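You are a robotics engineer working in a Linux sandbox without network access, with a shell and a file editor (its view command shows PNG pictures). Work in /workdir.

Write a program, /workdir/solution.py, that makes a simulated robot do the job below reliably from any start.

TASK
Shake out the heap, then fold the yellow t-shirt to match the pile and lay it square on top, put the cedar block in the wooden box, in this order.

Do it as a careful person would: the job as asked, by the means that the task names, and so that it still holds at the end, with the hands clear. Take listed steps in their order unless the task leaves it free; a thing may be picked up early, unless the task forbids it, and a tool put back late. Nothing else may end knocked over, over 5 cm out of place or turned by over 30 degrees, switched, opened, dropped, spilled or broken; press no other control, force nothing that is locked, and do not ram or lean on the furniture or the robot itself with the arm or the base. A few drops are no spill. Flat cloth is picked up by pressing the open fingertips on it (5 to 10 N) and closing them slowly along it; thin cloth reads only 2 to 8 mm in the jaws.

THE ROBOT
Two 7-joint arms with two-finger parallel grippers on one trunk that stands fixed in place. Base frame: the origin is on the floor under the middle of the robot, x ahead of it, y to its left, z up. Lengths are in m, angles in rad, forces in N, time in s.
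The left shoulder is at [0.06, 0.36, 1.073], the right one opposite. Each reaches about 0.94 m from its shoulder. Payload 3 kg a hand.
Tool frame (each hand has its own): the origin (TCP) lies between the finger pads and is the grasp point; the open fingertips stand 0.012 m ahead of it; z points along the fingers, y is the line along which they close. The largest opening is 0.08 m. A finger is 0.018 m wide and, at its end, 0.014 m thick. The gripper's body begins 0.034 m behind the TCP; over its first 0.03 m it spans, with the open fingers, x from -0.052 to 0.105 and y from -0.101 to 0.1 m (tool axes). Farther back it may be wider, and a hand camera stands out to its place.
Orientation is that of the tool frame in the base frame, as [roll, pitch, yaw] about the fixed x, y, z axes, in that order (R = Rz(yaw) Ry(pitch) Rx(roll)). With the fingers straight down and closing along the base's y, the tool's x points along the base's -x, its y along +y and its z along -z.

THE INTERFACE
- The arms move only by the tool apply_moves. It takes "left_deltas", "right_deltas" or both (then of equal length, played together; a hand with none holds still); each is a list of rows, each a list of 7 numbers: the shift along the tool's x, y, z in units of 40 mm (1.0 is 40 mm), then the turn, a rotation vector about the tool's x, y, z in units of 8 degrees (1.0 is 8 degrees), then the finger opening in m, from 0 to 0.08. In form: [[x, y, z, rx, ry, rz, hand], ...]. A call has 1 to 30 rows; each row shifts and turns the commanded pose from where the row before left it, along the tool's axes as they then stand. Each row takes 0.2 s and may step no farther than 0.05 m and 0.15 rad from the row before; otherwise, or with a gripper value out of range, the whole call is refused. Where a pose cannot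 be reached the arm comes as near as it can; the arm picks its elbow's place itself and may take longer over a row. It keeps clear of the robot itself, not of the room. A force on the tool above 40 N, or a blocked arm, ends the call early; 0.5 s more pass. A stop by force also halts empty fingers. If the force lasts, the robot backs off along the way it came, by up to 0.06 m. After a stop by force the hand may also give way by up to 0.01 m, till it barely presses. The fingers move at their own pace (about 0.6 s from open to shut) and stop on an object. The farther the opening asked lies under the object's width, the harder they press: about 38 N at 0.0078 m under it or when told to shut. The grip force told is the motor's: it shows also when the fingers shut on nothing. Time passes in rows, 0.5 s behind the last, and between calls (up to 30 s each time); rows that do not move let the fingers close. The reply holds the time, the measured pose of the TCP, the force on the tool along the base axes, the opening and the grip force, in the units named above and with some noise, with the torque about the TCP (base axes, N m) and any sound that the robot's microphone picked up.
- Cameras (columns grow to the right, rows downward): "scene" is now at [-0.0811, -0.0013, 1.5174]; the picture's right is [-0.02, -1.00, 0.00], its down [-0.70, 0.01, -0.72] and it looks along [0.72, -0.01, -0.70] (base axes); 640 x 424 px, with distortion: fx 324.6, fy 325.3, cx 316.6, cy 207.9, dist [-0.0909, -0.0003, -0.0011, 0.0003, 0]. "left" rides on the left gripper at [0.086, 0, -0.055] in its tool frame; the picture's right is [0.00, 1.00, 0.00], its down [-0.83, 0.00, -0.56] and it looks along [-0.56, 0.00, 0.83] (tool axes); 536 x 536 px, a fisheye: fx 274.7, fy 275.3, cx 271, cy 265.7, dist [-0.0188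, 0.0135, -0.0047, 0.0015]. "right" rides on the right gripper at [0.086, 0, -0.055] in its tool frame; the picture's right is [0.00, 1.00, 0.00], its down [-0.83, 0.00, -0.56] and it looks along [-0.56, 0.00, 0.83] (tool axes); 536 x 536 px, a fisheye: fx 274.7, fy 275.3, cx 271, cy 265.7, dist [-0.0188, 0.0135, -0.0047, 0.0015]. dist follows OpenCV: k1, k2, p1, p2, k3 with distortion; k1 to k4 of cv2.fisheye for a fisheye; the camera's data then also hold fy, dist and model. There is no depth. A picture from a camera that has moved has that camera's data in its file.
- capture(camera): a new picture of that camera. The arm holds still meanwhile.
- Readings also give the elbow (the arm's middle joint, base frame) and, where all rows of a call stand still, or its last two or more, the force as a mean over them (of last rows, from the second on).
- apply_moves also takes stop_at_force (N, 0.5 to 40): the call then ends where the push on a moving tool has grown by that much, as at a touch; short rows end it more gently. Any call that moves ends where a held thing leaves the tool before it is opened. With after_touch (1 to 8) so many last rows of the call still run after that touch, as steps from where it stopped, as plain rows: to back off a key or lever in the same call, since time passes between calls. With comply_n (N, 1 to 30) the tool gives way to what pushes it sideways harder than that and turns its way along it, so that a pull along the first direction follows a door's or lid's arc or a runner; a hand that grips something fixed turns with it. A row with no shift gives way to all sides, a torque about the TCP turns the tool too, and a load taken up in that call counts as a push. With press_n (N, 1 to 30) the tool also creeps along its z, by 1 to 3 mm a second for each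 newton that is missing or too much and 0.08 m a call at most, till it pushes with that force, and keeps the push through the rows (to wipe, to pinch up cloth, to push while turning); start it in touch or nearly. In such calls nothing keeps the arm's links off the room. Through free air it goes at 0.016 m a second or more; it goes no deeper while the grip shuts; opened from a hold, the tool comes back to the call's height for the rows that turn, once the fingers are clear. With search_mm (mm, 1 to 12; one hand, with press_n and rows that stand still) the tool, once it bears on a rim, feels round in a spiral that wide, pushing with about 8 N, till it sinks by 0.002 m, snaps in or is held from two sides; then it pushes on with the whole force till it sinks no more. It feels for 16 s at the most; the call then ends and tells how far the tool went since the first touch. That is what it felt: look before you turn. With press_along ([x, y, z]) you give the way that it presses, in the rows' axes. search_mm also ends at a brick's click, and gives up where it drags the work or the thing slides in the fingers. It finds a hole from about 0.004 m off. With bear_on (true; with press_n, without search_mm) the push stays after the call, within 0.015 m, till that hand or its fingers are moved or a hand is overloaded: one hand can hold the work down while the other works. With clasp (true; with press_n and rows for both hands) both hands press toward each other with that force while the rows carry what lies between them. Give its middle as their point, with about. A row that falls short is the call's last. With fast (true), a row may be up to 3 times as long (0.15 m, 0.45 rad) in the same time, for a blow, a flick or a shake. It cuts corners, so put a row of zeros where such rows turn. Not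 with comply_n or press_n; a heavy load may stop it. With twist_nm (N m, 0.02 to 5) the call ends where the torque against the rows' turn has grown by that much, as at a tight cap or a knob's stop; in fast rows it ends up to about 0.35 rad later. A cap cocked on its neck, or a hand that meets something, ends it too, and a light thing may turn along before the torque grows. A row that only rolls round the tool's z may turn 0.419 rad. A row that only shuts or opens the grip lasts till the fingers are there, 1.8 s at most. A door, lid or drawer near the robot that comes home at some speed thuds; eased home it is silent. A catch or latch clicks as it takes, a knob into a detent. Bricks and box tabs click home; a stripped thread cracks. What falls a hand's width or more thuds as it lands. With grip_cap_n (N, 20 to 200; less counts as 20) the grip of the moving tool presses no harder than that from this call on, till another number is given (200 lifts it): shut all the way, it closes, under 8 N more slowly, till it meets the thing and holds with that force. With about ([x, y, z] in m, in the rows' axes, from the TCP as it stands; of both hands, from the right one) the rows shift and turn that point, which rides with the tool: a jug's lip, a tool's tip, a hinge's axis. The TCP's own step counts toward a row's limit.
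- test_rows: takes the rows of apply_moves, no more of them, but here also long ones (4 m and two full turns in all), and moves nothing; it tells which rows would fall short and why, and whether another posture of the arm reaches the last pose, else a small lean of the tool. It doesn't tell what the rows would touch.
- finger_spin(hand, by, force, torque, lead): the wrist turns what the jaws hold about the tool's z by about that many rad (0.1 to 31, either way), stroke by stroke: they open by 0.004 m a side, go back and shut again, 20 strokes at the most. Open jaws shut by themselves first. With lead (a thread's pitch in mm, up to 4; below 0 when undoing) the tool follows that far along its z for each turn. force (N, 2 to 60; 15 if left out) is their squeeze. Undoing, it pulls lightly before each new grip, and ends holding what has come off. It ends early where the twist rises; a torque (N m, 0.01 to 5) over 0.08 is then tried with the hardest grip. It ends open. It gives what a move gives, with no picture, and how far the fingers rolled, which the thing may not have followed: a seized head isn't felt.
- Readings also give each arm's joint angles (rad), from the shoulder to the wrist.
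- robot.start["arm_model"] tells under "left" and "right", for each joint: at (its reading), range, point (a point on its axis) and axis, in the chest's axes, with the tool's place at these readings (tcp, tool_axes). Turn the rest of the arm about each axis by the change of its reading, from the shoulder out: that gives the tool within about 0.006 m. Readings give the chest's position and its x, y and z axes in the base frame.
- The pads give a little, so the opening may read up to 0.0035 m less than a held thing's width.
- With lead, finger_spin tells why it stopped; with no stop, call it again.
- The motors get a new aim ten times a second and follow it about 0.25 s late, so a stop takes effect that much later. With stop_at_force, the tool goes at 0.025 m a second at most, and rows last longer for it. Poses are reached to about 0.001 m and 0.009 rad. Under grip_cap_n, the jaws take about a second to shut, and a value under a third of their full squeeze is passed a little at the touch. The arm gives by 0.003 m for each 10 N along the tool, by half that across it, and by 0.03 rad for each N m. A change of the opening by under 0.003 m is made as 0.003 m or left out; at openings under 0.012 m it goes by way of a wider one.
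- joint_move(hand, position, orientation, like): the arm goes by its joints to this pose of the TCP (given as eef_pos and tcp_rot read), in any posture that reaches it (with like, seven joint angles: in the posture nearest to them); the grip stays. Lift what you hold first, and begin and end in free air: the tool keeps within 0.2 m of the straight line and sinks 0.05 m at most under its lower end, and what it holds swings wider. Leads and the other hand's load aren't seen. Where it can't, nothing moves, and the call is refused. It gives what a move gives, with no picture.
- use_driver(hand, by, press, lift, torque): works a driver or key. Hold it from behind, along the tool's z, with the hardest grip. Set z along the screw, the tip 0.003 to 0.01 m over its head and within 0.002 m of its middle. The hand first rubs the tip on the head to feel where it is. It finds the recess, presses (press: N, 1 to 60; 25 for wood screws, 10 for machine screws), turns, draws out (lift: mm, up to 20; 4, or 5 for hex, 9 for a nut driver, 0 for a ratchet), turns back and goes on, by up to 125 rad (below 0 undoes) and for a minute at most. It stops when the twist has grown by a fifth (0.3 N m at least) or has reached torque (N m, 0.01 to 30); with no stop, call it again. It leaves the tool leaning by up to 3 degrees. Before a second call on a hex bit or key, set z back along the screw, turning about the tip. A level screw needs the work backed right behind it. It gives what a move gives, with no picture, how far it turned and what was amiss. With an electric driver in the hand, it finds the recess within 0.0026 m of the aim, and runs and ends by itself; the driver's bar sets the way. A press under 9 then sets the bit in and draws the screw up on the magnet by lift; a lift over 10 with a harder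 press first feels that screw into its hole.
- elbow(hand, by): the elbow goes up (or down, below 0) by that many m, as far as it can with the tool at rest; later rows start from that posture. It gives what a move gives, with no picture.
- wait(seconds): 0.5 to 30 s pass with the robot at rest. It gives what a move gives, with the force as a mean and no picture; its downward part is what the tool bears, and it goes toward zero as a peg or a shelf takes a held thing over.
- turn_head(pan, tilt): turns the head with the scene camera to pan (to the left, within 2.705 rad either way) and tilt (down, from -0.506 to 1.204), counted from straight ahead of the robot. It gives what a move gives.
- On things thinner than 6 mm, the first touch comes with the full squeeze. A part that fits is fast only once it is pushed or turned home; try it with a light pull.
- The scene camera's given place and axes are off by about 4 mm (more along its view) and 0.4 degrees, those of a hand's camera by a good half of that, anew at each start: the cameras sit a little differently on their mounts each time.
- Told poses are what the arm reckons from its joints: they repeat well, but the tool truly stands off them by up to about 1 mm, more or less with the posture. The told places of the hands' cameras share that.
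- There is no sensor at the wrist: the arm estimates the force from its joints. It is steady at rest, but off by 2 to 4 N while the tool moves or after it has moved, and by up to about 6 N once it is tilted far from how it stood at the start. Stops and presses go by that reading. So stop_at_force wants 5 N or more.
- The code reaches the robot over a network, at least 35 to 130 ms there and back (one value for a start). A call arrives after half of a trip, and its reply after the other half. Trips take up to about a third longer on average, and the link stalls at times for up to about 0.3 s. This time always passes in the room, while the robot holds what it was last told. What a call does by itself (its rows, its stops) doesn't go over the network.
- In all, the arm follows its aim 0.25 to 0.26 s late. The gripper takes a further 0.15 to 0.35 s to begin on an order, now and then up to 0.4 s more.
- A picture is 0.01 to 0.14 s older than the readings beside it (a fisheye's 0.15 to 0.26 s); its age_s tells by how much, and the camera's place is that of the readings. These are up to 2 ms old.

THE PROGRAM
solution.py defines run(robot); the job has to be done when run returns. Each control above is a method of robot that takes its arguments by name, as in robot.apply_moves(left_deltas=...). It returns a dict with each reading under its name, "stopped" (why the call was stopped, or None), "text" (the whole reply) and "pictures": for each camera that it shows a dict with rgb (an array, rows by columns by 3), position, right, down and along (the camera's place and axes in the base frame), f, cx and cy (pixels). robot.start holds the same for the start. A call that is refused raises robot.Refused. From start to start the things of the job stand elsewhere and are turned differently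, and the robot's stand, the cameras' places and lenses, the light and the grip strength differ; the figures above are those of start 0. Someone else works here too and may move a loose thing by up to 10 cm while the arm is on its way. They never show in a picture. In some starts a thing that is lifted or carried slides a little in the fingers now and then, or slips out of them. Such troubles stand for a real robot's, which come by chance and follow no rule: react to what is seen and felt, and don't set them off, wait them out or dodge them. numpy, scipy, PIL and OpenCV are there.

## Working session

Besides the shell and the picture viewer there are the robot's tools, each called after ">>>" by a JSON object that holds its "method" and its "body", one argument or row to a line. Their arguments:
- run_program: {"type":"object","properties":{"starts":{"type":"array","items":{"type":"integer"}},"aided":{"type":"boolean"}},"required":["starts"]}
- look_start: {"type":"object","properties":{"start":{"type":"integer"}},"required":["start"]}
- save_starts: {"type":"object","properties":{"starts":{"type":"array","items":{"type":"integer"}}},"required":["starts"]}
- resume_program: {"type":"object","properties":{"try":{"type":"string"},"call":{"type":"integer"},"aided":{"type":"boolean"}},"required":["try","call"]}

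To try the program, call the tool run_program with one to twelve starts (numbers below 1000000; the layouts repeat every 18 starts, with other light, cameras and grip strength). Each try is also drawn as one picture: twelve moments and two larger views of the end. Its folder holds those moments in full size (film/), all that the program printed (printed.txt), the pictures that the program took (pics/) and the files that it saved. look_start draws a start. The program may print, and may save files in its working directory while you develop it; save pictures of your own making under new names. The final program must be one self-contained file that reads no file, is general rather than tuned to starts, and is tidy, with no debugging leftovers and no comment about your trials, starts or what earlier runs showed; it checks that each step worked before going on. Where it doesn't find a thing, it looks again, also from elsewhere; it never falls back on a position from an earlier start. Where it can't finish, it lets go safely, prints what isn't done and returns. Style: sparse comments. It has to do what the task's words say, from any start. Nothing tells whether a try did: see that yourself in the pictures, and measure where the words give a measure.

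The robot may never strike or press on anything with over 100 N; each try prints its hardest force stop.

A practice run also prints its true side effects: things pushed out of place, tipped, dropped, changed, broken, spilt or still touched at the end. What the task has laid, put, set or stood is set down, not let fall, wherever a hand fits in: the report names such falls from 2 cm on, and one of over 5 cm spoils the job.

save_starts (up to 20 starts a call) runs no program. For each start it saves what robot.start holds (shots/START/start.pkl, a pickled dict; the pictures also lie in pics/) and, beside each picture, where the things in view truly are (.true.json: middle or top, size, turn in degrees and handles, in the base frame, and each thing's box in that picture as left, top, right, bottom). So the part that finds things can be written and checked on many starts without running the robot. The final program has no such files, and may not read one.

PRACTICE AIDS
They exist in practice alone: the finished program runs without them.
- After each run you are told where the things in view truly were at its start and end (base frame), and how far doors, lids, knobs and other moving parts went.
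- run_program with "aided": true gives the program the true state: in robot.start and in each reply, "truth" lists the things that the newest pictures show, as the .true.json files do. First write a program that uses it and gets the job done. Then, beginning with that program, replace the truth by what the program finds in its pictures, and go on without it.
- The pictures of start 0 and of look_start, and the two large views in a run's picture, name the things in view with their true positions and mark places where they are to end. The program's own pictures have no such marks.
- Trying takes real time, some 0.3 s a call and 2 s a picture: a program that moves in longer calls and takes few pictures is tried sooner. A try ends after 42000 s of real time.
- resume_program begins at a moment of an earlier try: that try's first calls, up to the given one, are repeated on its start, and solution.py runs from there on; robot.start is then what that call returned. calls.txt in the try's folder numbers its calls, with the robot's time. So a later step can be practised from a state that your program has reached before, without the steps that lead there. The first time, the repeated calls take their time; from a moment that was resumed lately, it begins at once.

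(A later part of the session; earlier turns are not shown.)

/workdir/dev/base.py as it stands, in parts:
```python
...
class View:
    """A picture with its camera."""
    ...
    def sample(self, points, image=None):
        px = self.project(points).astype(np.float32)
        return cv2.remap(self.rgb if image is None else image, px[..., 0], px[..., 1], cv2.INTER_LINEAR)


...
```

>>> {"method": "run_program", "body": {
  "starts": [3,4,8,9,13,14,7],
  "aided": true
}}

```text
start 3: the program ran to its end; ended at 36 s after 22 calls; force stops 0; side effects: none; picture: runs/005_start3/film.png
truly, at the start (base frame, m): yellow t-shirt middle [0.699, 0.177, 0.762], its own corners (two of the hem, then the upper outer ends) [[0.695, 0.256, 0.731], [0.704, 0.184, 0.731], [0.601, 0.128, 0.731], [0.776, 0.232, 0.731]], the middle of its top edge [0.677, 0.093, 0.735], 20% lying open; cedar block middle [0.59, -0.517, 0.74], turned -92.0 degrees; wooden box top [0.719, -0.307, 0.735], turned -84.0 degrees; folded green t-shirt middle [0.709, -0.274, 0.766], turned -82.0 degrees; wooden box middle [0.719, -0.307, 0.75], turned -84.0 degrees; folded blue t-shirt middle [0.722, -0.276, 0.745], turned -85.0 degrees
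truly, at the end (base frame, m): yellow t-shirt middle [0.626, 0.088, 0.734], its own corners (two of the hem, then the upper outer ends) [[0.823, -0.053, 0.732], [0.826, 0.244, 0.733], [0.539, 0.311, 0.731], [0.546, -0.129, 0.678]], the middle of its top edge [0.61, 0.076, 0.732], 71% lying open; cedar block middle [0.59, -0.517, 0.74], turned -92.0 degrees; wooden box top [0.719, -0.307, 0.735], turned -84.0 degrees
6] r p=[0.36, -0.329, 1.0] w=0.0800 F=[-0.2, 1.1, -1.0] stop= None
pinch-shut real=160 t=9.3 l p=[0.618, 0.137, 0.75] w=0.0032 F=[1.5, -1.0, 6.7] r p=[0.36, -0.329, 1.0] w=0.0800 F=[-0.5, 1.1, -0.9] stop= None
up real=232 t=11.8 l p=[0.424, 0.06, 1.419] w=0.0032 F=[-0.2, 0.0, 0.2] r p=[0.36, -0.33, 1.0] w=0.0800 F=[-0.3, 0.5, -0.3] stop= None
  # 1up {'own_corners': [[0.456, 0.058, 0.97], [0.377, 0.05, 1.128], [0.392, 0.062, 1.396], [0.4, -0.011, 0.98]], 'neck': [0.429, 0.082, 1.184], 'lies_open': 0.09, 'top_z': 1.429}
shake real=326 t=16.2 l p=[0.425, 0.06, 1.419] w=0.0032 F=[0.4, -0.7, 1.1] r p=[0.36, -0.33, 1.0] w=0.0800 F=[-0.6, 1.1, -1.6] stop= None
  # 2shaken {'own_corners': [[0.465, 0.081, 0.971], [0.385, 0.047, 1.127], [0.392, 0.059, 1.397], [0.43, 0.003, 0.977]], 'neck': [0.423, 0.09, 1.185], 'lies_open': 0.09, 'top_z': 1.429}
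dist [0.45049322 0.29517544 0.03953909 0.44590284]
take 3
air-at real=396 t=19.8 l p=[0.424, 0.06, 1.419] w=0.0032 F=[0.3, -0.9, 1.3] r p=[0.43, 0.012, 1.002] w=0.0800 F=[-1.0, -0.2, -1.3] stop= None
  # airat19 {'own_corners': [[0.467, 0.094, 0.973], [0.385, 0.048, 1.127], [0.392, 0.058, 1.398], [0.434, 0.015, 0.975]], 'neck': [0.42, 0.093, 1.186], 'lies_open': 0.09, 'top_z': 1.429}
air-shut real=509 t=22.0 l p=[0.425, 0.06, 1.419] w=0.0032 F=[0.5, -0.7, 1.5] r p=[0.43, 0.011, 1.002] w=0.0036 F=[-0.9, 0.1, -1.3] stop= None
spread real=633 t=24.4 l p=[0.45, 0.266, 1.201] w=0.0030 F=[-0.2, -1.0, 0.7] r p=[0.45, -0.148, 1.199] w=0.0036 F=[-0.3, 1.4, -1.5] stop= None
  # 3spread {'own_corners': [[0.445, -0.085, 0.906], [0.431, 0.211, 0.91], [0.42, 0.276, 1.182], [0.442, -0.173, 1.192]], 'neck': [0.459, 0.051, 1.106], 'lies_open': 0.17, 'top_z': 1.221}
out real=789 t=27.1 l p=[0.82, 0.295, 1.12] w=0.0030 F=[0.0, -0.4, 0.4] r p=[0.82, -0.116, 1.121] w=0.0036 F=[-2.6, 0.7, -1.0] stop= None
  # 4out {'own_corners': [[0.867, -0.057, 0.832], [0.883, 0.246, 0.834], [0.801, 0.305, 1.096], [0.817, -0.141, 1.111]], 'neck': [0.835, 0.082, 1.022], 'lies_open': 0.25, 'top_z': 1.141}
laid real=922 t=30.3 l p=[0.559, 0.291, 0.8] w=0.0030 F=[0.3, -0.4, 0.3] r p=[0.562, -0.118, 0.798] w=0.0036 F=[-2.3, -0.1, -0.6] stop= None
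end real=1010 t=35.4 l p=[0.55, 0.299, 1.15] w=0.0800 F=[-0.2, -0.8, 0.2] r p=[0.399, -0.4, 1.1] w=0.0800 F=[-0.3, -0.9, -0.3] stop= None
  # 5end {'own_corners': [[0.823, -0.053, 0.732], [0.826, 0.244, 0.733], [0.539, 0.311, 0.731], [0.546, -0.129, 0.678]], 'neck': [0.61, 0.076, 0.732], 'lies_open': 0.71, 'top_z': 0.773}

start 4: the program ran to its end; ended at 42 s after 22 calls; force stops 0; side effects: none; picture: runs/005_start4/film.png
truly, at the start (base frame, m): yellow t-shirt middle [0.681, 0.183, 0.762], its own corners (two of the hem, then the upper outer ends) [[0.685, 0.104, 0.731], [0.676, 0.176, 0.731], [0.779, 0.232, 0.731], [0.604, 0.128, 0.731]], the middle of its top edge [0.703, 0.267, 0.735], 21% lying open; cedar block middle [0.608, -0.529, 0.74], turned -85.0 degrees; wooden box top [0.728, -0.31, 0.735], turned -93.0 degrees; folded green t-shirt middle [0.723, -0.276, 0.766], turned -92.0 degrees; wooden box middle [0.728, -0.31, 0.75], turned -93.0 degrees; folded blue t-shirt middle [0.733, -0.287, 0.745], turned -95.0 degrees
truly, at the end (base frame, m): yellow t-shirt middle [0.661, 0.22, 0.747], its own corners (two of the hem, then the upper outer ends) [[0.738, 0.182, 0.732], [0.805, 0.179, 0.738], [0.819, 0.274, 0.737], [0.544, 0.222, 0.731]], the middle of its top edge [0.727, 0.245, 0.731], 33% lying open; cedar block middle [0.608, -0.529, 0.74], turned -85.0 degrees; wooden box top [0.728, -0.31, 0.735], turned -93.0 degrees
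.5, 16.6] r p=[0.36, -0.33, 1.0] w=0.0800 F=[0.8, 1.8, 0.0] stop= None
pinch-shut real=401 t=14.7 l p=[0.62, 0.139, 0.755] w=0.0065 F=[0.4, 0.6, 7.1] r p=[0.36, -0.33, 1.0] w=0.0800 F=[0.4, 2.1, 0.1] stop= None
up real=629 t=17.2 l p=[0.422, 0.061, 1.418] w=0.0061 F=[-1.3, -1.6, -0.6] r p=[0.36, -0.33, 1.0] w=0.0800 F=[0.3, 3.0, -0.2] stop= None
  # 1up {'own_corners': [[0.409, 0.019, 1.209], [0.432, 0.011, 1.146], [0.424, 0.093, 1.111], [0.373, 0.048, 1.349]], 'neck': [0.39, 0.068, 1.219], 'lies_open': 0.11, 'top_z': 1.426}
shake real=876 t=21.6 l p=[0.422, 0.061, 1.418] w=0.0061 F=[-0.3, -0.2, -0.5] r p=[0.36, -0.33, 1.0] w=0.0800 F=[0.7, 2.3, -1.3] stop= None
  # 2shaken {'own_corners': [[0.422, 0.02, 1.207], [0.446, 0.017, 1.141], [0.44, 0.104, 1.112], [0.374, 0.049, 1.348]], 'neck': [0.396, 0.071, 1.218], 'lies_open': 0.11, 'top_z': 1.426}
dist [0.21559316 0.28210142 0.31005904 0.08647664]
take 2
air-at real=1023 t=26.3 l p=[0.422, 0.061, 1.418] w=0.0061 F=[-1.3, -0.2, -1.3] r p=[0.441, 0.104, 1.136] w=0.0800 F=[0.2, 2.8, -0.6] stop= None
  # airat26 {'own_corners': [[0.439, 0.074, 1.215], [0.479, 0.085, 1.148], [0.454, 0.137, 1.12], [0.376, 0.049, 1.347]], 'neck': [0.398, 0.092, 1.218], 'lies_open': 0.12, 'top_z': 1.425}
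air-shut real=1073 t=28.7 l p=[0.422, 0.061, 1.418] w=0.0061 F=[-1.3, -0.2, -1.4] r p=[0.44, 0.105, 1.136] w=0.0000 F=[0.4, 3.1, -0.8] stop= None
spread real=1127 t=31.5 l p=[0.45, 0.2, 1.2] w=0.0047 F=[-1.0, -1.6, 0.7] r p=[0.451, -0.08, 1.199] w=0.0000 F=[0.5, -0.6, -0.7] stop= None
  # 3spread {'own_corners': [[0.438, 0.157, 0.988], [0.473, 0.163, 0.912], [0.478, 0.241, 0.893], [0.401, 0.2, 1.13]], 'neck': [0.424, 0.219, 1.0], 'lies_open': 0.11, 'top_z': 1.206}
out real=1175 t=34.3 l p=[0.82, 0.233, 1.119] w=0.0046 F=[1.1, 0.6, -1.9] r p=[0.82, -0.046, 1.118] w=0.0000 F=[1.0, 1.2, -1.7] stop= None
  # 4out {'own_corners': [[0.822, 0.197, 0.912], [0.856, 0.196, 0.838], [0.861, 0.273, 0.82], [0.791, 0.229, 1.043]], 'neck': [0.808, 0.249, 0.924], 'lies_open': 0.11, 'top_z': 1.125}
laid real=1222 t=37.1 l p=[0.56, 0.232, 0.8] w=0.0046 F=[0.5, 0.2, -0.7] r p=[0.559, -0.046, 0.801] w=0.0000 F=[-0.3, 0.0, 0.5] stop= None
end real=1248 t=41.4 l p=[0.55, 0.299, 1.151] w=0.0798 F=[0.4, -1.0, -0.9] r p=[0.4, -0.401, 1.1] w=0.0800 F=[1.3, 1.4, -0.4] stop= None
  # 5end {'own_corners': [[0.738, 0.182, 0.732], [0.805, 0.179, 0.738], [0.819, 0.274, 0.737], [0.544, 0.222, 0.731]], 'neck': [0.727, 0.245, 0.731], 'lies_open': 0.33, 'top_z': 0.782}

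start 8: the program ran to its end; ended at 44 s after 22 calls; force stops 0; side effects: none; picture: runs/005_start8/film.png
truly, at the start (base frame, m): yellow t-shirt middle [0.699, 0.177, 0.762], its own corners (two of the hem, then the upper outer ends) [[0.695, 0.256, 0.731], [0.704, 0.184, 0.731], [0.601, 0.128, 0.731], [0.776, 0.232, 0.731]], the middle of its top edge [0.677, 0.093, 0.735], 20% lying open; cedar block middle [0.596, -0.544, 0.74], turned -96.0 degrees; wooden box top [0.722, -0.309, 0.735], turned -87.0 degrees; folded green t-shirt middle [0.713, -0.276, 0.766], turned -86.0 degrees; folded blue t-shirt middle [0.727, -0.281, 0.745], turned -88.0 degrees; wooden box middle [0.722, -0.309, 0.75], turned -87.0 degrees; pink basket middle [0.761, 0.472, 0.772], turned 13.0 degrees
truly, at the end (base frame, m): yellow t-shirt middle [0.545, 0.047, 0.739], its own corners (two of the hem, then the upper outer ends) [[0.553, -0.131, 0.687], [0.506, -0.004, 0.74], [0.516, 0.281, 0.716], [0.521, -0.137, 0.682]], the middle of its top edge [0.583, 0.062, 0.732], 26% lying open; cedar block middle [0.596, -0.544, 0.74], turned -96.0 degrees; wooden box top [0.722, -0.309, 0.735], turned -87.0 degrees
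.33, 1.0] w=0.0801 F=[0.2, -0.2, -0.7] stop= None
pinch-shut real=386 t=15.1 l p=[0.619, 0.136, 0.75] w=0.0047 F=[3.2, -5.3, 7.1] r p=[0.36, -0.33, 1.0] w=0.0801 F=[0.0, -0.8, -0.4] stop= None
up real=518 t=17.5 l p=[0.426, 0.064, 1.416] w=0.0031 F=[0.3, -3.3, -2.5] r p=[0.36, -0.329, 0.999] w=0.0801 F=[0.2, -0.1, -1.4] stop= None
  # 1up {'own_corners': [[0.435, 0.09, 0.969], [0.372, 0.03, 1.13], [0.397, 0.061, 1.407], [0.376, -0.013, 0.984]], 'neck': [0.405, 0.092, 1.188], 'lies_open': 0.1, 'top_z': 1.43}
shake real=714 t=21.9 l p=[0.425, 0.062, 1.418] w=0.0031 F=[-1.0, -2.8, -4.2] r p=[0.36, -0.33, 0.999] w=0.0801 F=[0.1, -2.4, -1.4] stop= None
  # 2shaken {'own_corners': [[0.44, 0.108, 0.972], [0.401, 0.014, 1.128], [0.396, 0.06, 1.407], [0.438, -0.009, 0.981]], 'neck': [0.402, 0.083, 1.187], 'lies_open': 0.1, 'top_z': 1.431}
dist [0.44850701 0.29483375 0.03077889 0.44286334]
take 0
air-at real=915 t=26.8 l p=[0.424, 0.063, 1.418] w=0.0031 F=[-0.2, -2.2, -3.6] r p=[0.441, 0.11, 0.997] w=0.0801 F=[-0.6, -1.1, -3.3] stop= None
  # airat26 {'own_corners': [[0.414, 0.159, 0.982], [0.42, 0.063, 1.126], [0.395, 0.061, 1.407], [0.47, 0.119, 0.99]], 'neck': [0.373, 0.106, 1.198], 'lies_open': 0.1, 'top_z': 1.431}
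air-shut real=1042 t=31.0 l p=[0.424, 0.063, 1.418] w=0.0031 F=[-0.1, -2.1, -3.4] r p=[0.44, 0.111, 0.996] w=0.0031 F=[0.5, -1.4, -2.5] stop= None
spread real=1096 t=33.5 l p=[0.45, 0.268, 1.201] w=0.0031 F=[1.2, -2.6, -1.9] r p=[0.452, -0.149, 1.2] w=0.0031 F=[-0.4, 0.1, -2.2] stop= None
  # 3spread {'own_corners': [[0.442, -0.161, 1.168], [0.435, -0.022, 1.177], [0.424, 0.274, 1.188], [0.452, -0.14, 1.189]], 'neck': [0.445, 0.058, 1.105], 'lies_open': 0.21, 'top_z': 1.217}
out real=1150 t=36.4 l p=[0.82, 0.294, 1.121] w=0.0031 F=[-0.7, -3.7, -1.7] r p=[0.82, -0.118, 1.12] w=0.0031 F=[-1.1, 1.4, -1.2] stop= None
  # 4out {'own_corners': [[0.828, -0.13, 1.087], [0.797, 0.01, 1.09], [0.803, 0.3, 1.097], [0.826, -0.109, 1.11]], 'neck': [0.81, 0.089, 1.018], 'lies_open': 0.21, 'top_z': 1.136}
laid real=1199 t=39.2 l p=[0.56, 0.294, 0.799] w=0.0031 F=[1.8, -1.5, -0.9] r p=[0.56, -0.122, 0.799] w=0.0031 F=[0.0, 1.1, -0.1] stop= None
end real=1262 t=44.1 l p=[0.549, 0.3, 1.151] w=0.0801 F=[-1.1, -1.3, -2.2] r p=[0.399, -0.401, 1.099] w=0.0796 F=[-1.0, 1.5, -2.5] stop= None
  # 5end {'own_corners': [[0.553, -0.131, 0.687], [0.506, -0.004, 0.74], [0.516, 0.281, 0.716], [0.521, -0.137, 0.682]], 'neck': [0.583, 0.062, 0.732], 'lies_open': 0.26, 'top_z': 0.772}

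start 9: the program ran to its end; ended at 35 s after 21 calls; force stops 0; side effects: none; picture: runs/005_start9/film.png
truly, at the start (base frame, m): yellow t-shirt middle [0.699, 0.177, 0.762], its own corners (two of the hem, then the upper outer ends) [[0.695, 0.256, 0.731], [0.704, 0.184, 0.731], [0.601, 0.128, 0.731], [0.776, 0.232, 0.731]], the middle of its top edge [0.677, 0.093, 0.735], 20% lying open; cedar block middle [0.591, -0.546, 0.74], turned -73.0 degrees; wooden box top [0.768, -0.312, 0.735], turned -92.0 degrees; folded green t-shirt middle [0.763, -0.278, 0.766], turned -91.0 degrees; pink basket middle [0.754, 0.484, 0.772], turned -9.0 degrees; folded blue t-shirt middle [0.773, -0.288, 0.745], turned -94.0 degrees; wooden box middle [0.768, -0.312, 0.75], turned -92.0 degrees
truly, at the end (base frame, m): yellow t-shirt middle [0.598, 0.139, 0.719], its own corners (two of the hem, then the upper outer ends) [[0.709, 0.263, 0.742], [0.687, 0.206, 0.732], [0.565, 0.059, 0.549], [0.794, 0.133, 0.736]], the middle of its top edge [0.588, -0.026, 0.732], 46% lying open; cedar block middle [0.591, -0.546, 0.74], turned -73.0 degrees; wooden box top [0.768, -0.312, 0.735], turned -92.0 degrees
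top real=100 t=7.5 l p=[0.699, 0.177, 0.815] w=0.0040 F=[-2.6, 0.7, 0.2] r p=[0.36, -0.33, 1.0] w=0.0800 F=[-0.7, 1.2, 0.7] stop= None
up real=192 t=10.9 l p=[0.421, 0.06, 1.421] w=0.0040 F=[-2.5, 0.2, -1.4] r p=[0.36, -0.33, 1.0] w=0.0800 F=[0.4, 0.9, 0.5] stop= None
  # 1up {'own_corners': [[0.445, 0.115, 1.24], [0.369, 0.085, 1.223], [0.362, -0.001, 1.151], [0.446, 0.056, 1.147]], 'neck': [0.413, 0.032, 1.181], 'lies_open': 0.13, 'top_z': 1.435}
shake real=304 t=15.5 l p=[0.422, 0.061, 1.422] w=0.0040 F=[-2.4, 0.0, -1.0] r p=[0.36, -0.33, 1.0] w=0.0800 F=[0.1, 1.3, 1.3] stop= None
  # 2shaken {'own_corners': [[0.444, 0.117, 1.24], [0.371, 0.088, 1.222], [0.386, -0.004, 1.146], [0.47, 0.062, 1.149]], 'neck': [0.428, 0.036, 1.181], 'lies_open': 0.14, 'top_z': 1.435}
dist [0.1911355  0.2076198  0.28523741 0.2765816 ]
take 2
air-at real=382 t=19.5 l p=[0.422, 0.06, 1.421] w=0.0040 F=[-0.5, 0.3, -0.8] r p=[0.39, 0.005, 1.172] w=0.0800 F=[0.6, -1.5, 0.0] stop= None
  # airat19 {'own_corners': [[0.444, 0.118, 1.24], [0.371, 0.086, 1.222], [0.394, -0.005, 1.145], [0.481, 0.064, 1.15]], 'neck': [0.433, 0.036, 1.181], 'lies_open': 0.14, 'top_z': 1.435}
air-shut real=456 t=21.2 l p=[0.422, 0.06, 1.421] w=0.0040 F=[-0.1, 0.3, -0.5] r p=[0.39, 0.006, 1.171] w=0.0028 F=[1.1, -0.4, -0.4] stop= None
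spread real=624 t=23.8 l p=[0.45, 0.188, 1.2] w=0.0040 F=[-0.6, 2.7, 0.4] r p=[0.45, -0.069, 1.2] w=0.0028 F=[-0.5, 0.7, -0.1] stop= None
  # 3spread {'own_corners': [[0.473, 0.223, 1.016], [0.415, 0.184, 0.999], [0.456, -0.093, 1.188], [0.471, 0.114, 0.928]], 'neck': [0.453, -0.043, 1.131], 'lies_open': 0.15, 'top_z': 1.219}
out real=791 t=26.6 l p=[0.82, 0.214, 1.12] w=0.0037 F=[-4.5, 0.4, 0.3] r p=[0.82, -0.037, 1.121] w=0.0028 F=[-0.5, 1.4, 1.0] stop= None
  # 4out {'own_corners': [[0.884, 0.253, 0.947], [0.84, 0.212, 0.917], [0.831, -0.061, 1.112], [0.915, 0.142, 0.866]], 'neck': [0.845, -0.014, 1.056], 'lies_open': 0.22, 'top_z': 1.134}
laid real=921 t=29.6 l p=[0.56, 0.213, 0.798] w=0.0037 F=[-1.7, 2.2, -0.8] r p=[0.56, -0.041, 0.8] w=0.0028 F=[-0.9, 0.3, 0.7] stop= None
end real=1027 t=34.5 l p=[0.551, 0.3, 1.151] w=0.0800 F=[-3.1, 0.3, -0.3] r p=[0.402, -0.4, 1.1] w=0.0800 F=[-0.4, 1.4, -0.8] stop= None
  # 5end {'own_corners': [[0.709, 0.263, 0.742], [0.687, 0.206, 0.732], [0.565, 0.059, 0.549], [0.794, 0.133, 0.736]], 'neck': [0.588, -0.026, 0.732], 'lies_open': 0.46, 'top_z': 0.776}

start 13: the program ran to its end; ended at 47 s after 22 calls; force stops 0; side effects: none; picture: runs/005_start13/film.png
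truly, at the start (base frame, m): yellow t-shirt middle [0.699, 0.177, 0.762], its own corners (two of the hem, then the upper outer ends) [[0.695, 0.256, 0.731], [0.704, 0.184, 0.731], [0.601, 0.128, 0.731], [0.776, 0.232, 0.731]], the middle of its top edge [0.677, 0.093, 0.735], 20% lying open; cedar block middle [0.626, -0.543, 0.74], turned -63.0 degrees; wooden box top [0.746, -0.308, 0.735], turned -86.0 degrees; folded green t-shirt middle [0.737, -0.275, 0.766], turned -85.0 degrees; wooden box middle [0.746, -0.308, 0.75], turned -86.0 degrees; folded blue t-shirt middle [0.751, -0.279, 0.745], turned -88.0 degrees; pink basket middle [0.733, 0.466, 0.772], turned 3.0 degrees
truly, at the end (base frame, m): yellow t-shirt middle [0.61, 0.01, 0.738], its own corners (two of the hem, then the upper outer ends) [[0.831, -0.099, 0.732], [0.53, -0.073, 0.742], [0.534, 0.211, 0.706], [0.64, -0.096, 0.731]], the middle of its top edge [0.554, -0.01, 0.734], 43% lying open; cedar block middle [0.626, -0.543, 0.74], turned -63.0 degrees; wooden box top [0.746, -0.308, 0.735], turned -86.0 degrees
r p=[0.36, -0.33, 1.001] w=0.0800 F=[0.2, -1.0, 2.7] stop= None
pinch-shut real=343 t=15.0 l p=[0.618, 0.136, 0.75] w=0.0040 F=[1.3, -0.3, 7.0] r p=[0.36, -0.33, 1.001] w=0.0800 F=[-0.5, -0.4, 3.3] stop= None
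up real=424 t=18.1 l p=[0.426, 0.061, 1.419] w=0.0037 F=[-1.8, -0.9, 0.5] r p=[0.36, -0.33, 1.001] w=0.0800 F=[1.0, 0.8, 2.5] stop= None
  # 1up {'own_corners': [[0.468, 0.102, 0.972], [0.392, 0.038, 1.125], [0.392, 0.052, 1.401], [0.447, 0.016, 0.976]], 'neck': [0.415, 0.096, 1.185], 'lies_open': 0.1, 'top_z': 1.43}
shake real=625 t=22.7 l p=[0.426, 0.061, 1.419] w=0.0037 F=[-0.5, -0.9, -1.0] r p=[0.36, -0.33, 1.0] w=0.0800 F=[2.9, 0.1, 0.9] stop= None
  # 2shaken {'own_corners': [[0.468, 0.085, 0.97], [0.388, 0.034, 1.126], [0.393, 0.052, 1.4], [0.439, 0.002, 0.977]], 'neck': [0.417, 0.092, 1.184], 'lies_open': 0.09, 'top_z': 1.43}
dist [0.45179461 0.29688107 0.03932645 0.44626267]
take 1
air-at real=759 t=26.6 l p=[0.426, 0.06, 1.419] w=0.0037 F=[-0.9, -0.7, -0.2] r p=[0.391, 0.042, 1.149] w=0.0800 F=[2.4, -3.4, 1.3] stop= None
  # airat26 {'own_corners': [[0.473, 0.124, 0.975], [0.391, 0.057, 1.126], [0.394, 0.051, 1.4], [0.446, 0.053, 0.973]], 'neck': [0.412, 0.103, 1.187], 'lies_open': 0.1, 'top_z': 1.43}
air-shut real=975 t=32.4 l p=[0.426, 0.061, 1.419] w=0.0037 F=[-0.7, -0.6, -0.2] r p=[0.391, 0.041, 1.15] w=0.0071 F=[2.5, -2.2, 0.5] stop= None
spread real=1045 t=35.0 l p=[0.45, 0.194, 1.201] w=0.0036 F=[-0.7, -0.3, 1.0] r p=[0.451, -0.074, 1.2] w=0.0070 F=[-0.5, 1.7, 0.7] stop= None
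  # 3spread {'own_corners': [[0.454, -0.136, 0.903], [0.449, -0.087, 1.178], [0.415, 0.196, 1.189], [0.426, -0.147, 1.052]], 'neck': [0.434, -0.029, 1.144], 'lies_open': 0.15, 'top_z': 1.215}
out real=1111 t=38.5 l p=[0.82, 0.219, 1.122] w=0.0036 F=[-0.8, -1.1, -0.1] r p=[0.82, -0.046, 1.121] w=0.0070 F=[2.4, 0.0, 0.9] stop= None
  # 4out {'own_corners': [[0.874, -0.091, 0.824], [0.829, -0.06, 1.1], [0.794, 0.228, 1.094], [0.809, -0.096, 0.965]], 'neck': [0.81, -0.002, 1.062], 'lies_open': 0.16, 'top_z': 1.135}
laid real=1162 t=41.7 l p=[0.559, 0.222, 0.8] w=0.0036 F=[0.3, -0.3, -0.5] r p=[0.56, -0.046, 0.8] w=0.0070 F=[1.0, 0.3, 0.5] stop= None
end real=1196 t=46.6 l p=[0.55, 0.3, 1.15] w=0.0797 F=[-0.8, -1.1, 0.1] r p=[0.401, -0.401, 1.099] w=0.0798 F=[2.6, 1.1, 1.1] stop= None
  # 5end {'own_corners': [[0.831, -0.099, 0.732], [0.53, -0.073, 0.742], [0.534, 0.211, 0.706], [0.64, -0.096, 0.731]], 'neck': [0.554, -0.01, 0.734], 'lies_open': 0.43, 'top_z': 0.762}

start 14: the program ran to its end; ended at 43 s after 22 calls; force stops 0; side effects: none; picture: runs/005_start14/film.png
truly, at the start (base frame, m): yellow t-shirt middle [0.681, 0.183, 0.762], its own corners (two of the hem, then the upper outer ends) [[0.685, 0.104, 0.731], [0.676, 0.176, 0.731], [0.779, 0.232, 0.731], [0.604, 0.128, 0.731]], the middle of its top edge [0.703, 0.267, 0.735], 21% lying open; cedar block middle [0.609, -0.546, 0.74], turned -78.0 degrees; wooden box top [0.752, -0.31, 0.735], turned -92.0 degrees; folded green t-shirt middle [0.746, -0.276, 0.766], turned -91.0 degrees; wooden box middle [0.752, -0.31, 0.75], turned -92.0 degrees; folded blue t-shirt middle [0.757, -0.286, 0.745], turned -93.0 degrees; pink basket middle [0.757, 0.468, 0.772], turned -2.0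 degrees
truly, at the end (base frame, m): yellow t-shirt middle [0.603, 0.14, 0.745], its own corners (two of the hem, then the upper outer ends) [[0.704, 0.067, 0.747], [0.765, 0.111, 0.732], [0.559, -0.065, 0.741], [0.536, 0.232, 0.708]], the middle of its top edge [0.559, 0.092, 0.732], 36% lying open; cedar block middle [0.609, -0.546, 0.74], turned -78.0 degrees; wooden box top [0.752, -0.31, 0.735], turned -92.0 degrees
.1] r p=[0.36, -0.33, 1.0] w=0.0802 F=[3.7, -0.3, -1.5] stop= None
pinch-shut real=406 t=14.2 l p=[0.619, 0.139, 0.755] w=0.0049 F=[1.7, 1.7, 6.8] r p=[0.36, -0.33, 1.0] w=0.0802 F=[3.1, -0.3, -1.1] stop= None
up real=567 t=16.9 l p=[0.426, 0.061, 1.419] w=0.0046 F=[1.0, 1.4, -0.4] r p=[0.36, -0.33, 1.0] w=0.0802 F=[1.5, -2.4, -1.8] stop= None
  # 1up {'own_corners': [[0.427, 0.008, 1.187], [0.465, 0.029, 1.135], [0.424, 0.092, 1.1], [0.382, 0.053, 1.348]], 'neck': [0.395, 0.108, 1.226], 'lies_open': 0.11, 'top_z': 1.416}
shake real=782 t=21.3 l p=[0.426, 0.06, 1.419] w=0.0046 F=[0.5, 0.5, -0.9] r p=[0.36, -0.33, 1.0] w=0.0802 F=[1.3, 0.7, -0.9] stop= None
  # 2shaken {'own_corners': [[0.425, 0.006, 1.185], [0.464, 0.034, 1.131], [0.415, 0.086, 1.1], [0.381, 0.053, 1.349]], 'neck': [0.391, 0.108, 1.227], 'lies_open': 0.11, 'top_z': 1.416}
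dist [0.24031602 0.29182219 0.32031202 0.08345891]
take 2
air-at real=914 t=26.2 l p=[0.426, 0.06, 1.419] w=0.0046 F=[0.8, 0.0, -1.1] r p=[0.417, 0.089, 1.124] w=0.0802 F=[0.8, -0.3, 0.2] stop= None
  # airat26 {'own_corners': [[0.438, 0.036, 1.185], [0.484, 0.066, 1.131], [0.422, 0.099, 1.102], [0.381, 0.054, 1.348]], 'neck': [0.388, 0.113, 1.228], 'lies_open': 0.11, 'top_z': 1.416}
air-shut real=1006 t=29.6 l p=[0.426, 0.06, 1.419] w=0.0046 F=[0.7, -0.1, -1.1] r p=[0.416, 0.09, 1.124] w=0.0034 F=[1.8, -2.4, 0.1] stop= None
spread real=1056 t=32.2 l p=[0.45, 0.205, 1.2] w=0.0046 F=[1.6, 0.7, -0.1] r p=[0.45, -0.086, 1.2] w=0.0030 F=[1.5, -0.5, -3.1] stop= None
  # 3spread {'own_corners': [[0.478, 0.04, 1.024], [0.445, 0.061, 0.927], [0.448, -0.101, 1.183], [0.388, 0.192, 1.151]], 'neck': [0.424, 0.055, 1.13], 'lies_open': 0.16, 'top_z': 1.214}
out real=1108 t=35.0 l p=[0.819, 0.237, 1.122] w=0.0046 F=[1.5, -0.6, -2.2] r p=[0.819, -0.049, 1.121] w=0.0030 F=[0.1, -0.1, -3.5] stop= None
  # 4out {'own_corners': [[0.859, 0.09, 0.938], [0.836, 0.111, 0.845], [0.828, -0.064, 1.105], [0.778, 0.229, 1.055]], 'neck': [0.809, 0.091, 1.041], 'lies_open': 0.16, 'top_z': 1.131}
laid real=1160 t=38.0 l p=[0.56, 0.238, 0.799] w=0.0046 F=[0.0, 1.4, -0.9] r p=[0.559, -0.053, 0.8] w=0.0030 F=[0.0, 0.5, -1.9] stop= None
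end real=1187 t=42.4 l p=[0.551, 0.299, 1.151] w=0.0798 F=[1.2, -1.3, -1.8] r p=[0.4, -0.401, 1.1] w=0.0802 F=[-0.2, 0.4, -3.3] stop= None
  # 5end {'own_corners': [[0.704, 0.067, 0.747], [0.765, 0.111, 0.732], [0.559, -0.065, 0.741], [0.536, 0.232, 0.708]], 'neck': [0.559, 0.092, 0.732], 'lies_open': 0.36, 'top_z': 0.799}

start 7: the program ran to its end; ended at 39 s after 21 calls; force stops 0; side effects: none; picture: runs/005_start7/film.png
truly, at the start (base frame, m): yellow t-shirt middle [0.681, 0.183, 0.762], its own corners (two of the hem, then the upper outer ends) [[0.685, 0.104, 0.731], [0.676, 0.176, 0.731], [0.779, 0.232, 0.731], [0.604, 0.128, 0.731]], the middle of its top edge [0.703, 0.267, 0.735], 21% lying open; cedar block middle [0.623, -0.519, 0.74], turned -79.0 degrees; wooden box top [0.741, -0.306, 0.735], turned -85.0 degrees; folded green t-shirt middle [0.732, -0.273, 0.766], turned -84.0 degrees; folded blue t-shirt middle [0.745, -0.276, 0.745], turned -86.0 degrees; pink basket middle [0.728, 0.477, 0.772], turned 7.0 degrees; wooden box middle [0.741, -0.306, 0.75], turned -85.0 degrees
truly, at the end (base frame, m): yellow t-shirt middle [0.625, 0.167, 0.742], its own corners (two of the hem, then the upper outer ends) [[0.715, 0.135, 0.742], [0.741, 0.203, 0.759], [0.784, 0.3, 0.731], [0.536, -0.042, 0.736]], the middle of its top edge [0.701, 0.098, 0.732], 41% lying open; cedar block middle [0.623, -0.519, 0.74], turned -79.0 degrees; wooden box top [0.741, -0.306, 0.735], turned -85.0 degrees
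top real=101 t=7.3 l p=[0.682, 0.185, 0.815] w=0.0041 F=[0.8, 1.5, 1.3] r p=[0.36, -0.33, 1.0] w=0.0800 F=[-1.4, 0.0, -0.6] stop= None
up real=210 t=10.8 l p=[0.421, 0.06, 1.421] w=0.0041 F=[0.6, 0.6, -2.2] r p=[0.36, -0.33, 1.0] w=0.0800 F=[-1.3, 0.1, -2.2] stop= None
  # 1up {'own_corners': [[0.422, 0.009, 1.231], [0.497, 0.037, 1.222], [0.446, 0.139, 1.159], [0.386, 0.05, 1.153]], 'neck': [0.428, 0.081, 1.195], 'lies_open': 0.13, 'top_z': 1.433}
shake real=332 t=15.4 l p=[0.421, 0.06, 1.422] w=0.0041 F=[0.3, 1.0, -1.1] r p=[0.36, -0.33, 1.0] w=0.0800 F=[-1.2, 1.2, -2.2] stop= None
  # 2shaken {'own_corners': [[0.404, 0.004, 1.233], [0.478, 0.025, 1.217], [0.439, 0.129, 1.156], [0.366, 0.053, 1.155]], 'neck': [0.416, 0.076, 1.195], 'lies_open': 0.13, 'top_z': 1.433}
dist [0.19737186 0.21497035 0.27492117 0.27232306]
take 3
air-at real=482 t=19.6 l p=[0.421, 0.06, 1.422] w=0.0041 F=[-1.2, 1.6, -2.2] r p=[0.372, 0.059, 1.179] w=0.0800 F=[0.0, 0.1, -2.2] stop= None
  # airat19 {'own_corners': [[0.404, 0.004, 1.233], [0.477, 0.024, 1.217], [0.44, 0.128, 1.155], [0.368, 0.053, 1.155]], 'neck': [0.416, 0.075, 1.195], 'lies_open': 0.13, 'top_z': 1.433}
air-shut real=811 t=25.4 l p=[0.421, 0.06, 1.422] w=0.0041 F=[-0.7, 1.8, -1.9] r p=[0.372, 0.059, 1.179] w=0.0030 F=[0.3, 1.3, -1.7] stop= None
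spread real=921 t=27.9 l p=[0.449, 0.181, 1.2] w=0.0041 F=[2.6, -0.3, -1.9] r p=[0.45, -0.062, 1.2] w=0.0028 F=[-0.1, 1.5, -1.4] stop= None
  # 3spread {'own_corners': [[0.478, 0.111, 1.018], [0.489, 0.156, 0.992], [0.43, 0.27, 0.931], [0.46, -0.082, 1.198]], 'neck': [0.428, 0.067, 1.021], 'lies_open': 0.17, 'top_z': 1.221}
out real=1020 t=30.7 l p=[0.82, 0.214, 1.122] w=0.0039 F=[0.1, 1.6, -0.5] r p=[0.818, -0.024, 1.12] w=0.0028 F=[0.6, 0.5, 0.3] stop= None
  # 4out {'own_corners': [[0.864, 0.144, 0.944], [0.883, 0.204, 0.923], [0.851, 0.294, 0.853], [0.829, -0.044, 1.122]], 'neck': [0.83, 0.105, 0.936], 'lies_open': 0.15, 'top_z': 1.145}
laid real=1087 t=33.8 l p=[0.561, 0.213, 0.799] w=0.0039 F=[0.6, 0.1, -0.9] r p=[0.561, -0.03, 0.798] w=0.0028 F=[-0.1, 2.3, -1.0] stop= None
end real=1124 t=39.0 l p=[0.55, 0.3, 1.151] w=0.0800 F=[0.4, 0.9, -0.6] r p=[0.401, -0.401, 1.1] w=0.0800 F=[0.3, -0.2, -1.1] stop= None
  # 5end {'own_corners': [[0.715, 0.135, 0.742], [0.741, 0.203, 0.759], [0.784, 0.3, 0.731], [0.536, -0.042, 0.736]], 'neck': [0.701, 0.098, 0.732], 'lies_open': 0.41, 'top_z': 0.784}
```

```bash
cd /workdir && cat > dev/mont.py <<'EOF'
import sys,glob,cv2,numpy as np
# usage: mont.py out cols scale file...   (file[@x0,y0,x1,y1])
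out,cols,h=sys.argv[1],int(sys.argv[2]),int(sys.argv[3]); ims=[]
for a in sys.argv[4:]:
    pat,*crop=a.split('@')
    for f in sorted(glob.glob(pat)):
        im=cv2.imread(f)
        if crop:
            x0,y0,x1,y1=map(int,crop[0].split(',')); im=im[y0:y1,x0:x1]
        im=cv2.resize(im,(int(im.shape[1]*h/im.shape[0]),h),interpolation=cv2.INTER_CUBIC if h>im.shape[0] else cv2.INTER_AREA)
        p=f.split('/'); lab=(p[1] if len(p)>2 else '')+' '+p[-1][:-4]
        cv2.putText(im,lab,(3,12),0,0.42,(0,0,0),3); cv2.putText(im,lab,(3,12),0,0.42,(255,255,255),1)
        ims.append(im)
rows=[np.hstack(ims[i:i+cols]) for i in range(0,len(ims),cols)]
W=max(r.shape[1] for r in rows)
cv2.imwrite('pics/'+out+'.png',np.vstack([np.pad(r,((0,0),(0,W-r.shape[1]),(0,0))) for r in rows]))
EOF
R=runs/005_start3; python3 dev/mont.py m 3 460 $R/v_2shaken_scene.png@120,0,520,400 $R/v_airat19_right.png $R/v_3spread_scene.png@120,0,520,400 $R/v_4out_scene.png@120,0,520,400 $R/v_5end_scene.png@170,120,450,400 $R/v_5end_left.png; head -3 runs/005_start{3,4,8}/printed.txt | cut -c1-200
```

```text
==> runs/005_start3/printed.txt <==
pinch-down real=49 t=6.5 l p=[0.619, 0.137, 0.75] w=0.0498 F=[-2.5, -0.2, 10.6] r p=[0.36, -0.329, 1.0] w=0.0800 F=[-0.2, 1.1, -1.0] stop= None
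pinch-shut real=160 t=9.3 l p=[0.618, 0.137, 0.75] w=0.0032 F=[1.5, -1.0, 6.7] r p=[0.36, -0.329, 1.0] w=0.0800 F=[-0.5, 1.1, -0.9] stop= None
up real=232 t=11.8 l p=[0.424, 0.06, 1.419] w=0.0032 F=[-0.2, 0.0, 0.2] r p=[0.36, -0.33, 1.0] w=0.0800 F=[-0.3, 0.5, -0.3] stop= None

==> runs/005_start4/printed.txt <==
pinch-down real=64 t=6.4 l p=[0.621, 0.138, 0.753] w=0.0498 F=[-2.4, 1.5, 16.6] r p=[0.36, -0.33, 1.0] w=0.0800 F=[0.8, 1.8, 0.0] stop= None
pinch-shut real=401 t=14.7 l p=[0.62, 0.139, 0.755] w=0.0065 F=[0.4, 0.6, 7.1] r p=[0.36, -0.33, 1.0] w=0.0800 F=[0.4, 2.1, 0.1] stop= None
up real=629 t=17.2 l p=[0.422, 0.061, 1.418] w=0.0061 F=[-1.3, -1.6, -0.6] r p=[0.36, -0.33, 1.0] w=0.0800 F=[0.3, 3.0, -0.2] stop= None

==> runs/005_start8/printed.txt <==
pinch-down real=49 t=6.7 l p=[0.618, 0.136, 0.75] w=0.0499 F=[0.5, -1.8, 7.8] r p=[0.36, -0.33, 1.0] w=0.0801 F=[0.2, -0.2, -0.7] stop= None
pinch-shut real=386 t=15.1 l p=[0.619, 0.136, 0.75] w=0.0047 F=[3.2, -5.3, 7.1] r p=[0.36, -0.33, 1.0] w=0.0801 F=[0.0, -0.8, -0.4] stop= None
up real=518 t=17.5 l p=[0.426, 0.064, 1.416] w=0.0031 F=[0.3, -3.3, -2.5] r p=[0.36, -0.329, 0.999] w=0.0801 F=[0.2, -0.1, -1.4] stop= None
```

View /workdir/pics/m.png

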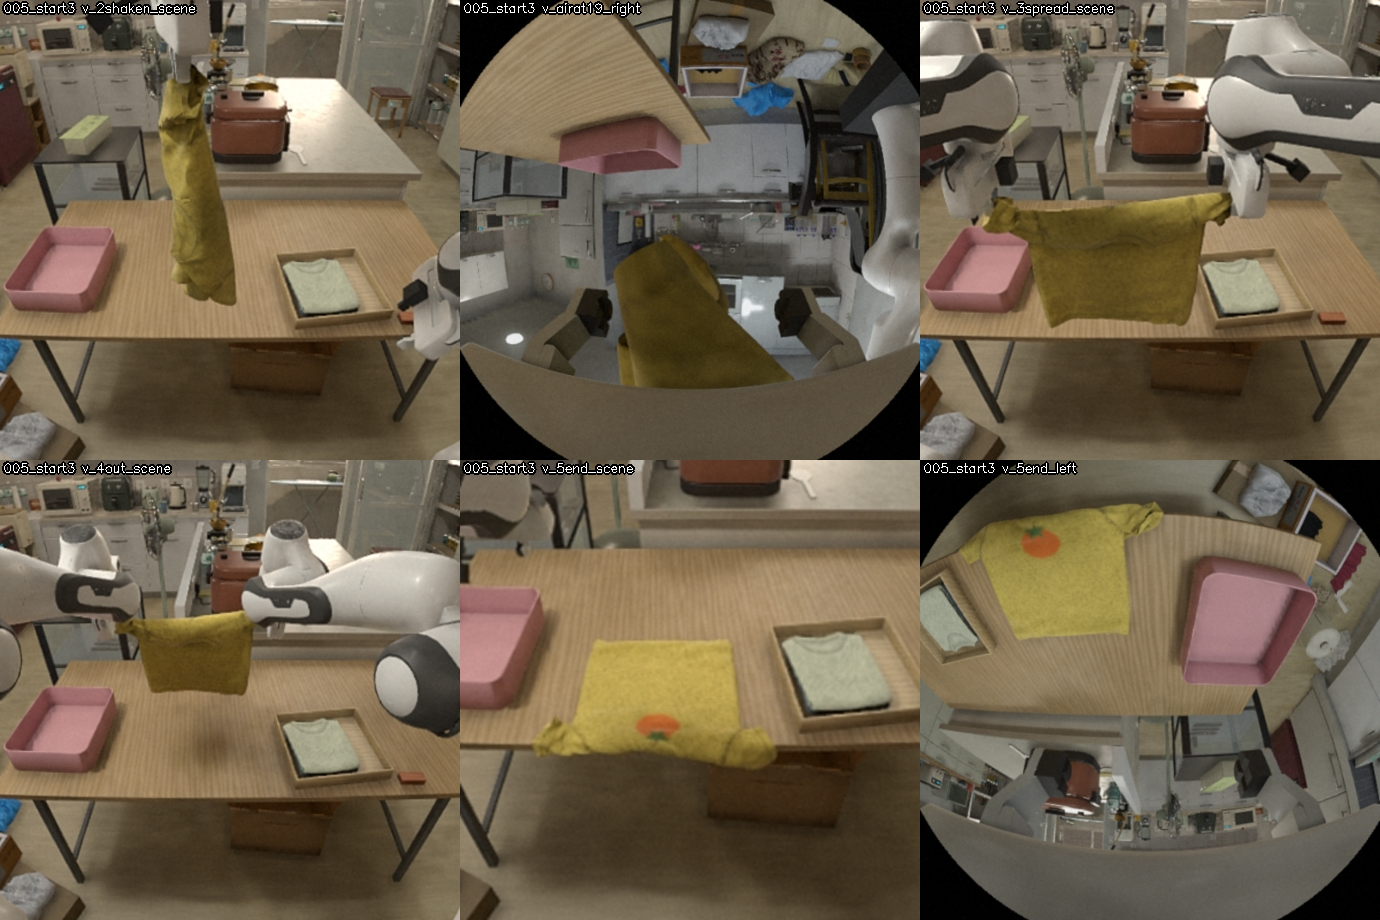

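```bash
cd /workdir && A=""; for s in 8 9 7 13 14; do R=runs/005_start$s; A="$A $R/v_2shaken_scene.png@220,30,420,330 $R/v_3spread_scene.png@150,130,490,370 $R/v_5end_left.png@20,20,320,230"; done; python3 dev/mont.py m 3 250 $A
```

```text
(no output)
```

View /workdir/pics/m.png

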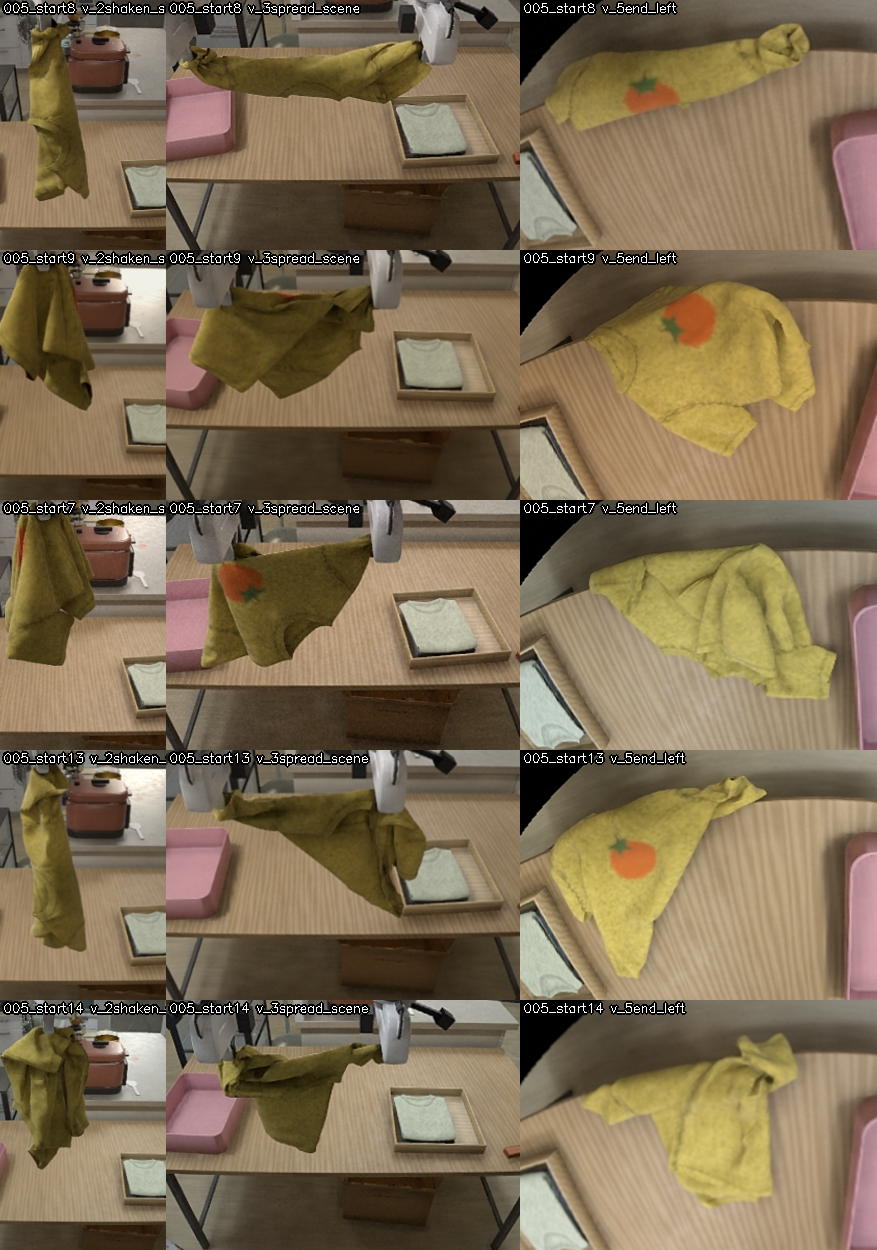

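```bash
cd /workdir && for s in 3 13 7; do awk '{printf "%s:%s:%s ",$1,$2,substr($4,1,3)}' runs/005_start$s/calls.txt; echo; done; ls runs/005_start3/pics | tr '\n' ' '; cat > dev/top.py <<'EOF'
import sys,json,cv2,numpy as np
sys.path.insert(0,'/workdir/dev')
from base import *
def load(f):
    d=json.load(open(f[:-4]+'.json')); d['rgb']=cv2.imread(f)[:,:,::-1]; return View(d)
def ortho(v,x0,x1,y0,y1,z=0.733,res=0.001,grid=True):
    xs=np.arange(x1,x0,-res); ys=np.arange(y1,y0,-res)
    P=np.stack([*np.meshgrid(xs,ys,indexing='ij'),np.full((len(xs),len(ys)),z)],-1)
    im=v.sample(P)[:,:,::-1].copy()
    if grid:
        for x in np.arange(np.ceil(x0*10)/10,x1,0.1):
            r=int(round((x1-x)/res)); cv2.putText(im,'%.1f'%x,(0,r+4),0,0.4,(255,0,0),1)
            for y in np.arange(np.ceil(y0*10)/10,y1,0.1):
                c=int(round((y1-y)/res)); cv2.drawMarker(im,(c,r),(255,0,0),0,7,1)
        for y in np.arange(np.ceil(y0*10)/10,y1,0.1):
            cv2.putText(im,'%.1f'%y,(int((y1-y)/res)-12,len(xs)-4),0,0.4,(255,0,0),1)
    return im
if __name__=='__main__':
    out=sys.argv[1]; x0,x1,y0,y1,z,res=map(float,sys.argv[2].split(','))
    cv2.imwrite('pics/'+out+'.png',ortho(load(sys.argv[3]),x0,x1,y0,y1,z,res))
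EOF
f=$(ls runs/005_start3/pics/*left.png | tail -1); python3 dev/top.py a 0.45,1.0,-0.25,0.45,0.733,0.001 $f;  python3 dev/top.py b 0.45,1.0,-0.6,-0.05,0.777,0.001 shots/3/pics/000_right.png; python3 dev/mont.py m 2 550 pics/a.png pics/b.png
```

```text
1:1.2:tur 2:3.8:app 3:6.5:app 4:9.3:app 5:11.8:app 6:11.9:cap 7:16.2:app 8:17.3:wai 9:17.4:cap 10:17.4:cap 11:19.8:app 12:19.9:cap 13:22.0:app 14:24.4:app 15:24.5:cap 16:27.1:app 17:27.2:cap 18:30.3:app 19:32.4:app 20:35.4:app 21:35.4:cap 22:35.5:cap 
1:1.2:tur 2:4.5:app 3:7.4:app 4:15.0:app 5:18.1:app 6:18.2:cap 7:22.7:app 8:23.8:wai 9:23.9:cap 10:24.0:cap 11:26.6:app 12:26.8:cap 13:32.4:app 14:35.0:app 15:35.1:cap 16:38.5:app 17:38.6:cap 18:41.7:app 19:43.6:app 20:46.6:app 21:46.7:cap 22:46.9:cap 
1:1.2:tur 2:3.9:app 3:7.3:app 4:10.8:app 5:11.0:cap 6:15.4:app 7:16.5:wai 8:16.6:cap 9:16.8:cap 10:19.6:app 11:19.7:cap 12:25.4:app 13:27.9:app 14:28.0:cap 15:30.7:app 16:30.8:cap 17:33.8:app 18:35.9:app 19:39.0:app 20:39.1:cap 21:39.3:cap 
000_left.json 000_left.png 000_right.json 000_right.png 000_scene.json 000_scene.png 008_scene.json 008_scene.png 012_scene.json 012_scene.png 013_right.json 013_right.png 015_right.json 015_right.png 019_scene.json 019_scene.png 021_scene.json 021_scene.png 026_scene.json 026_scene.png 027_left.json 027_left.png 
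```

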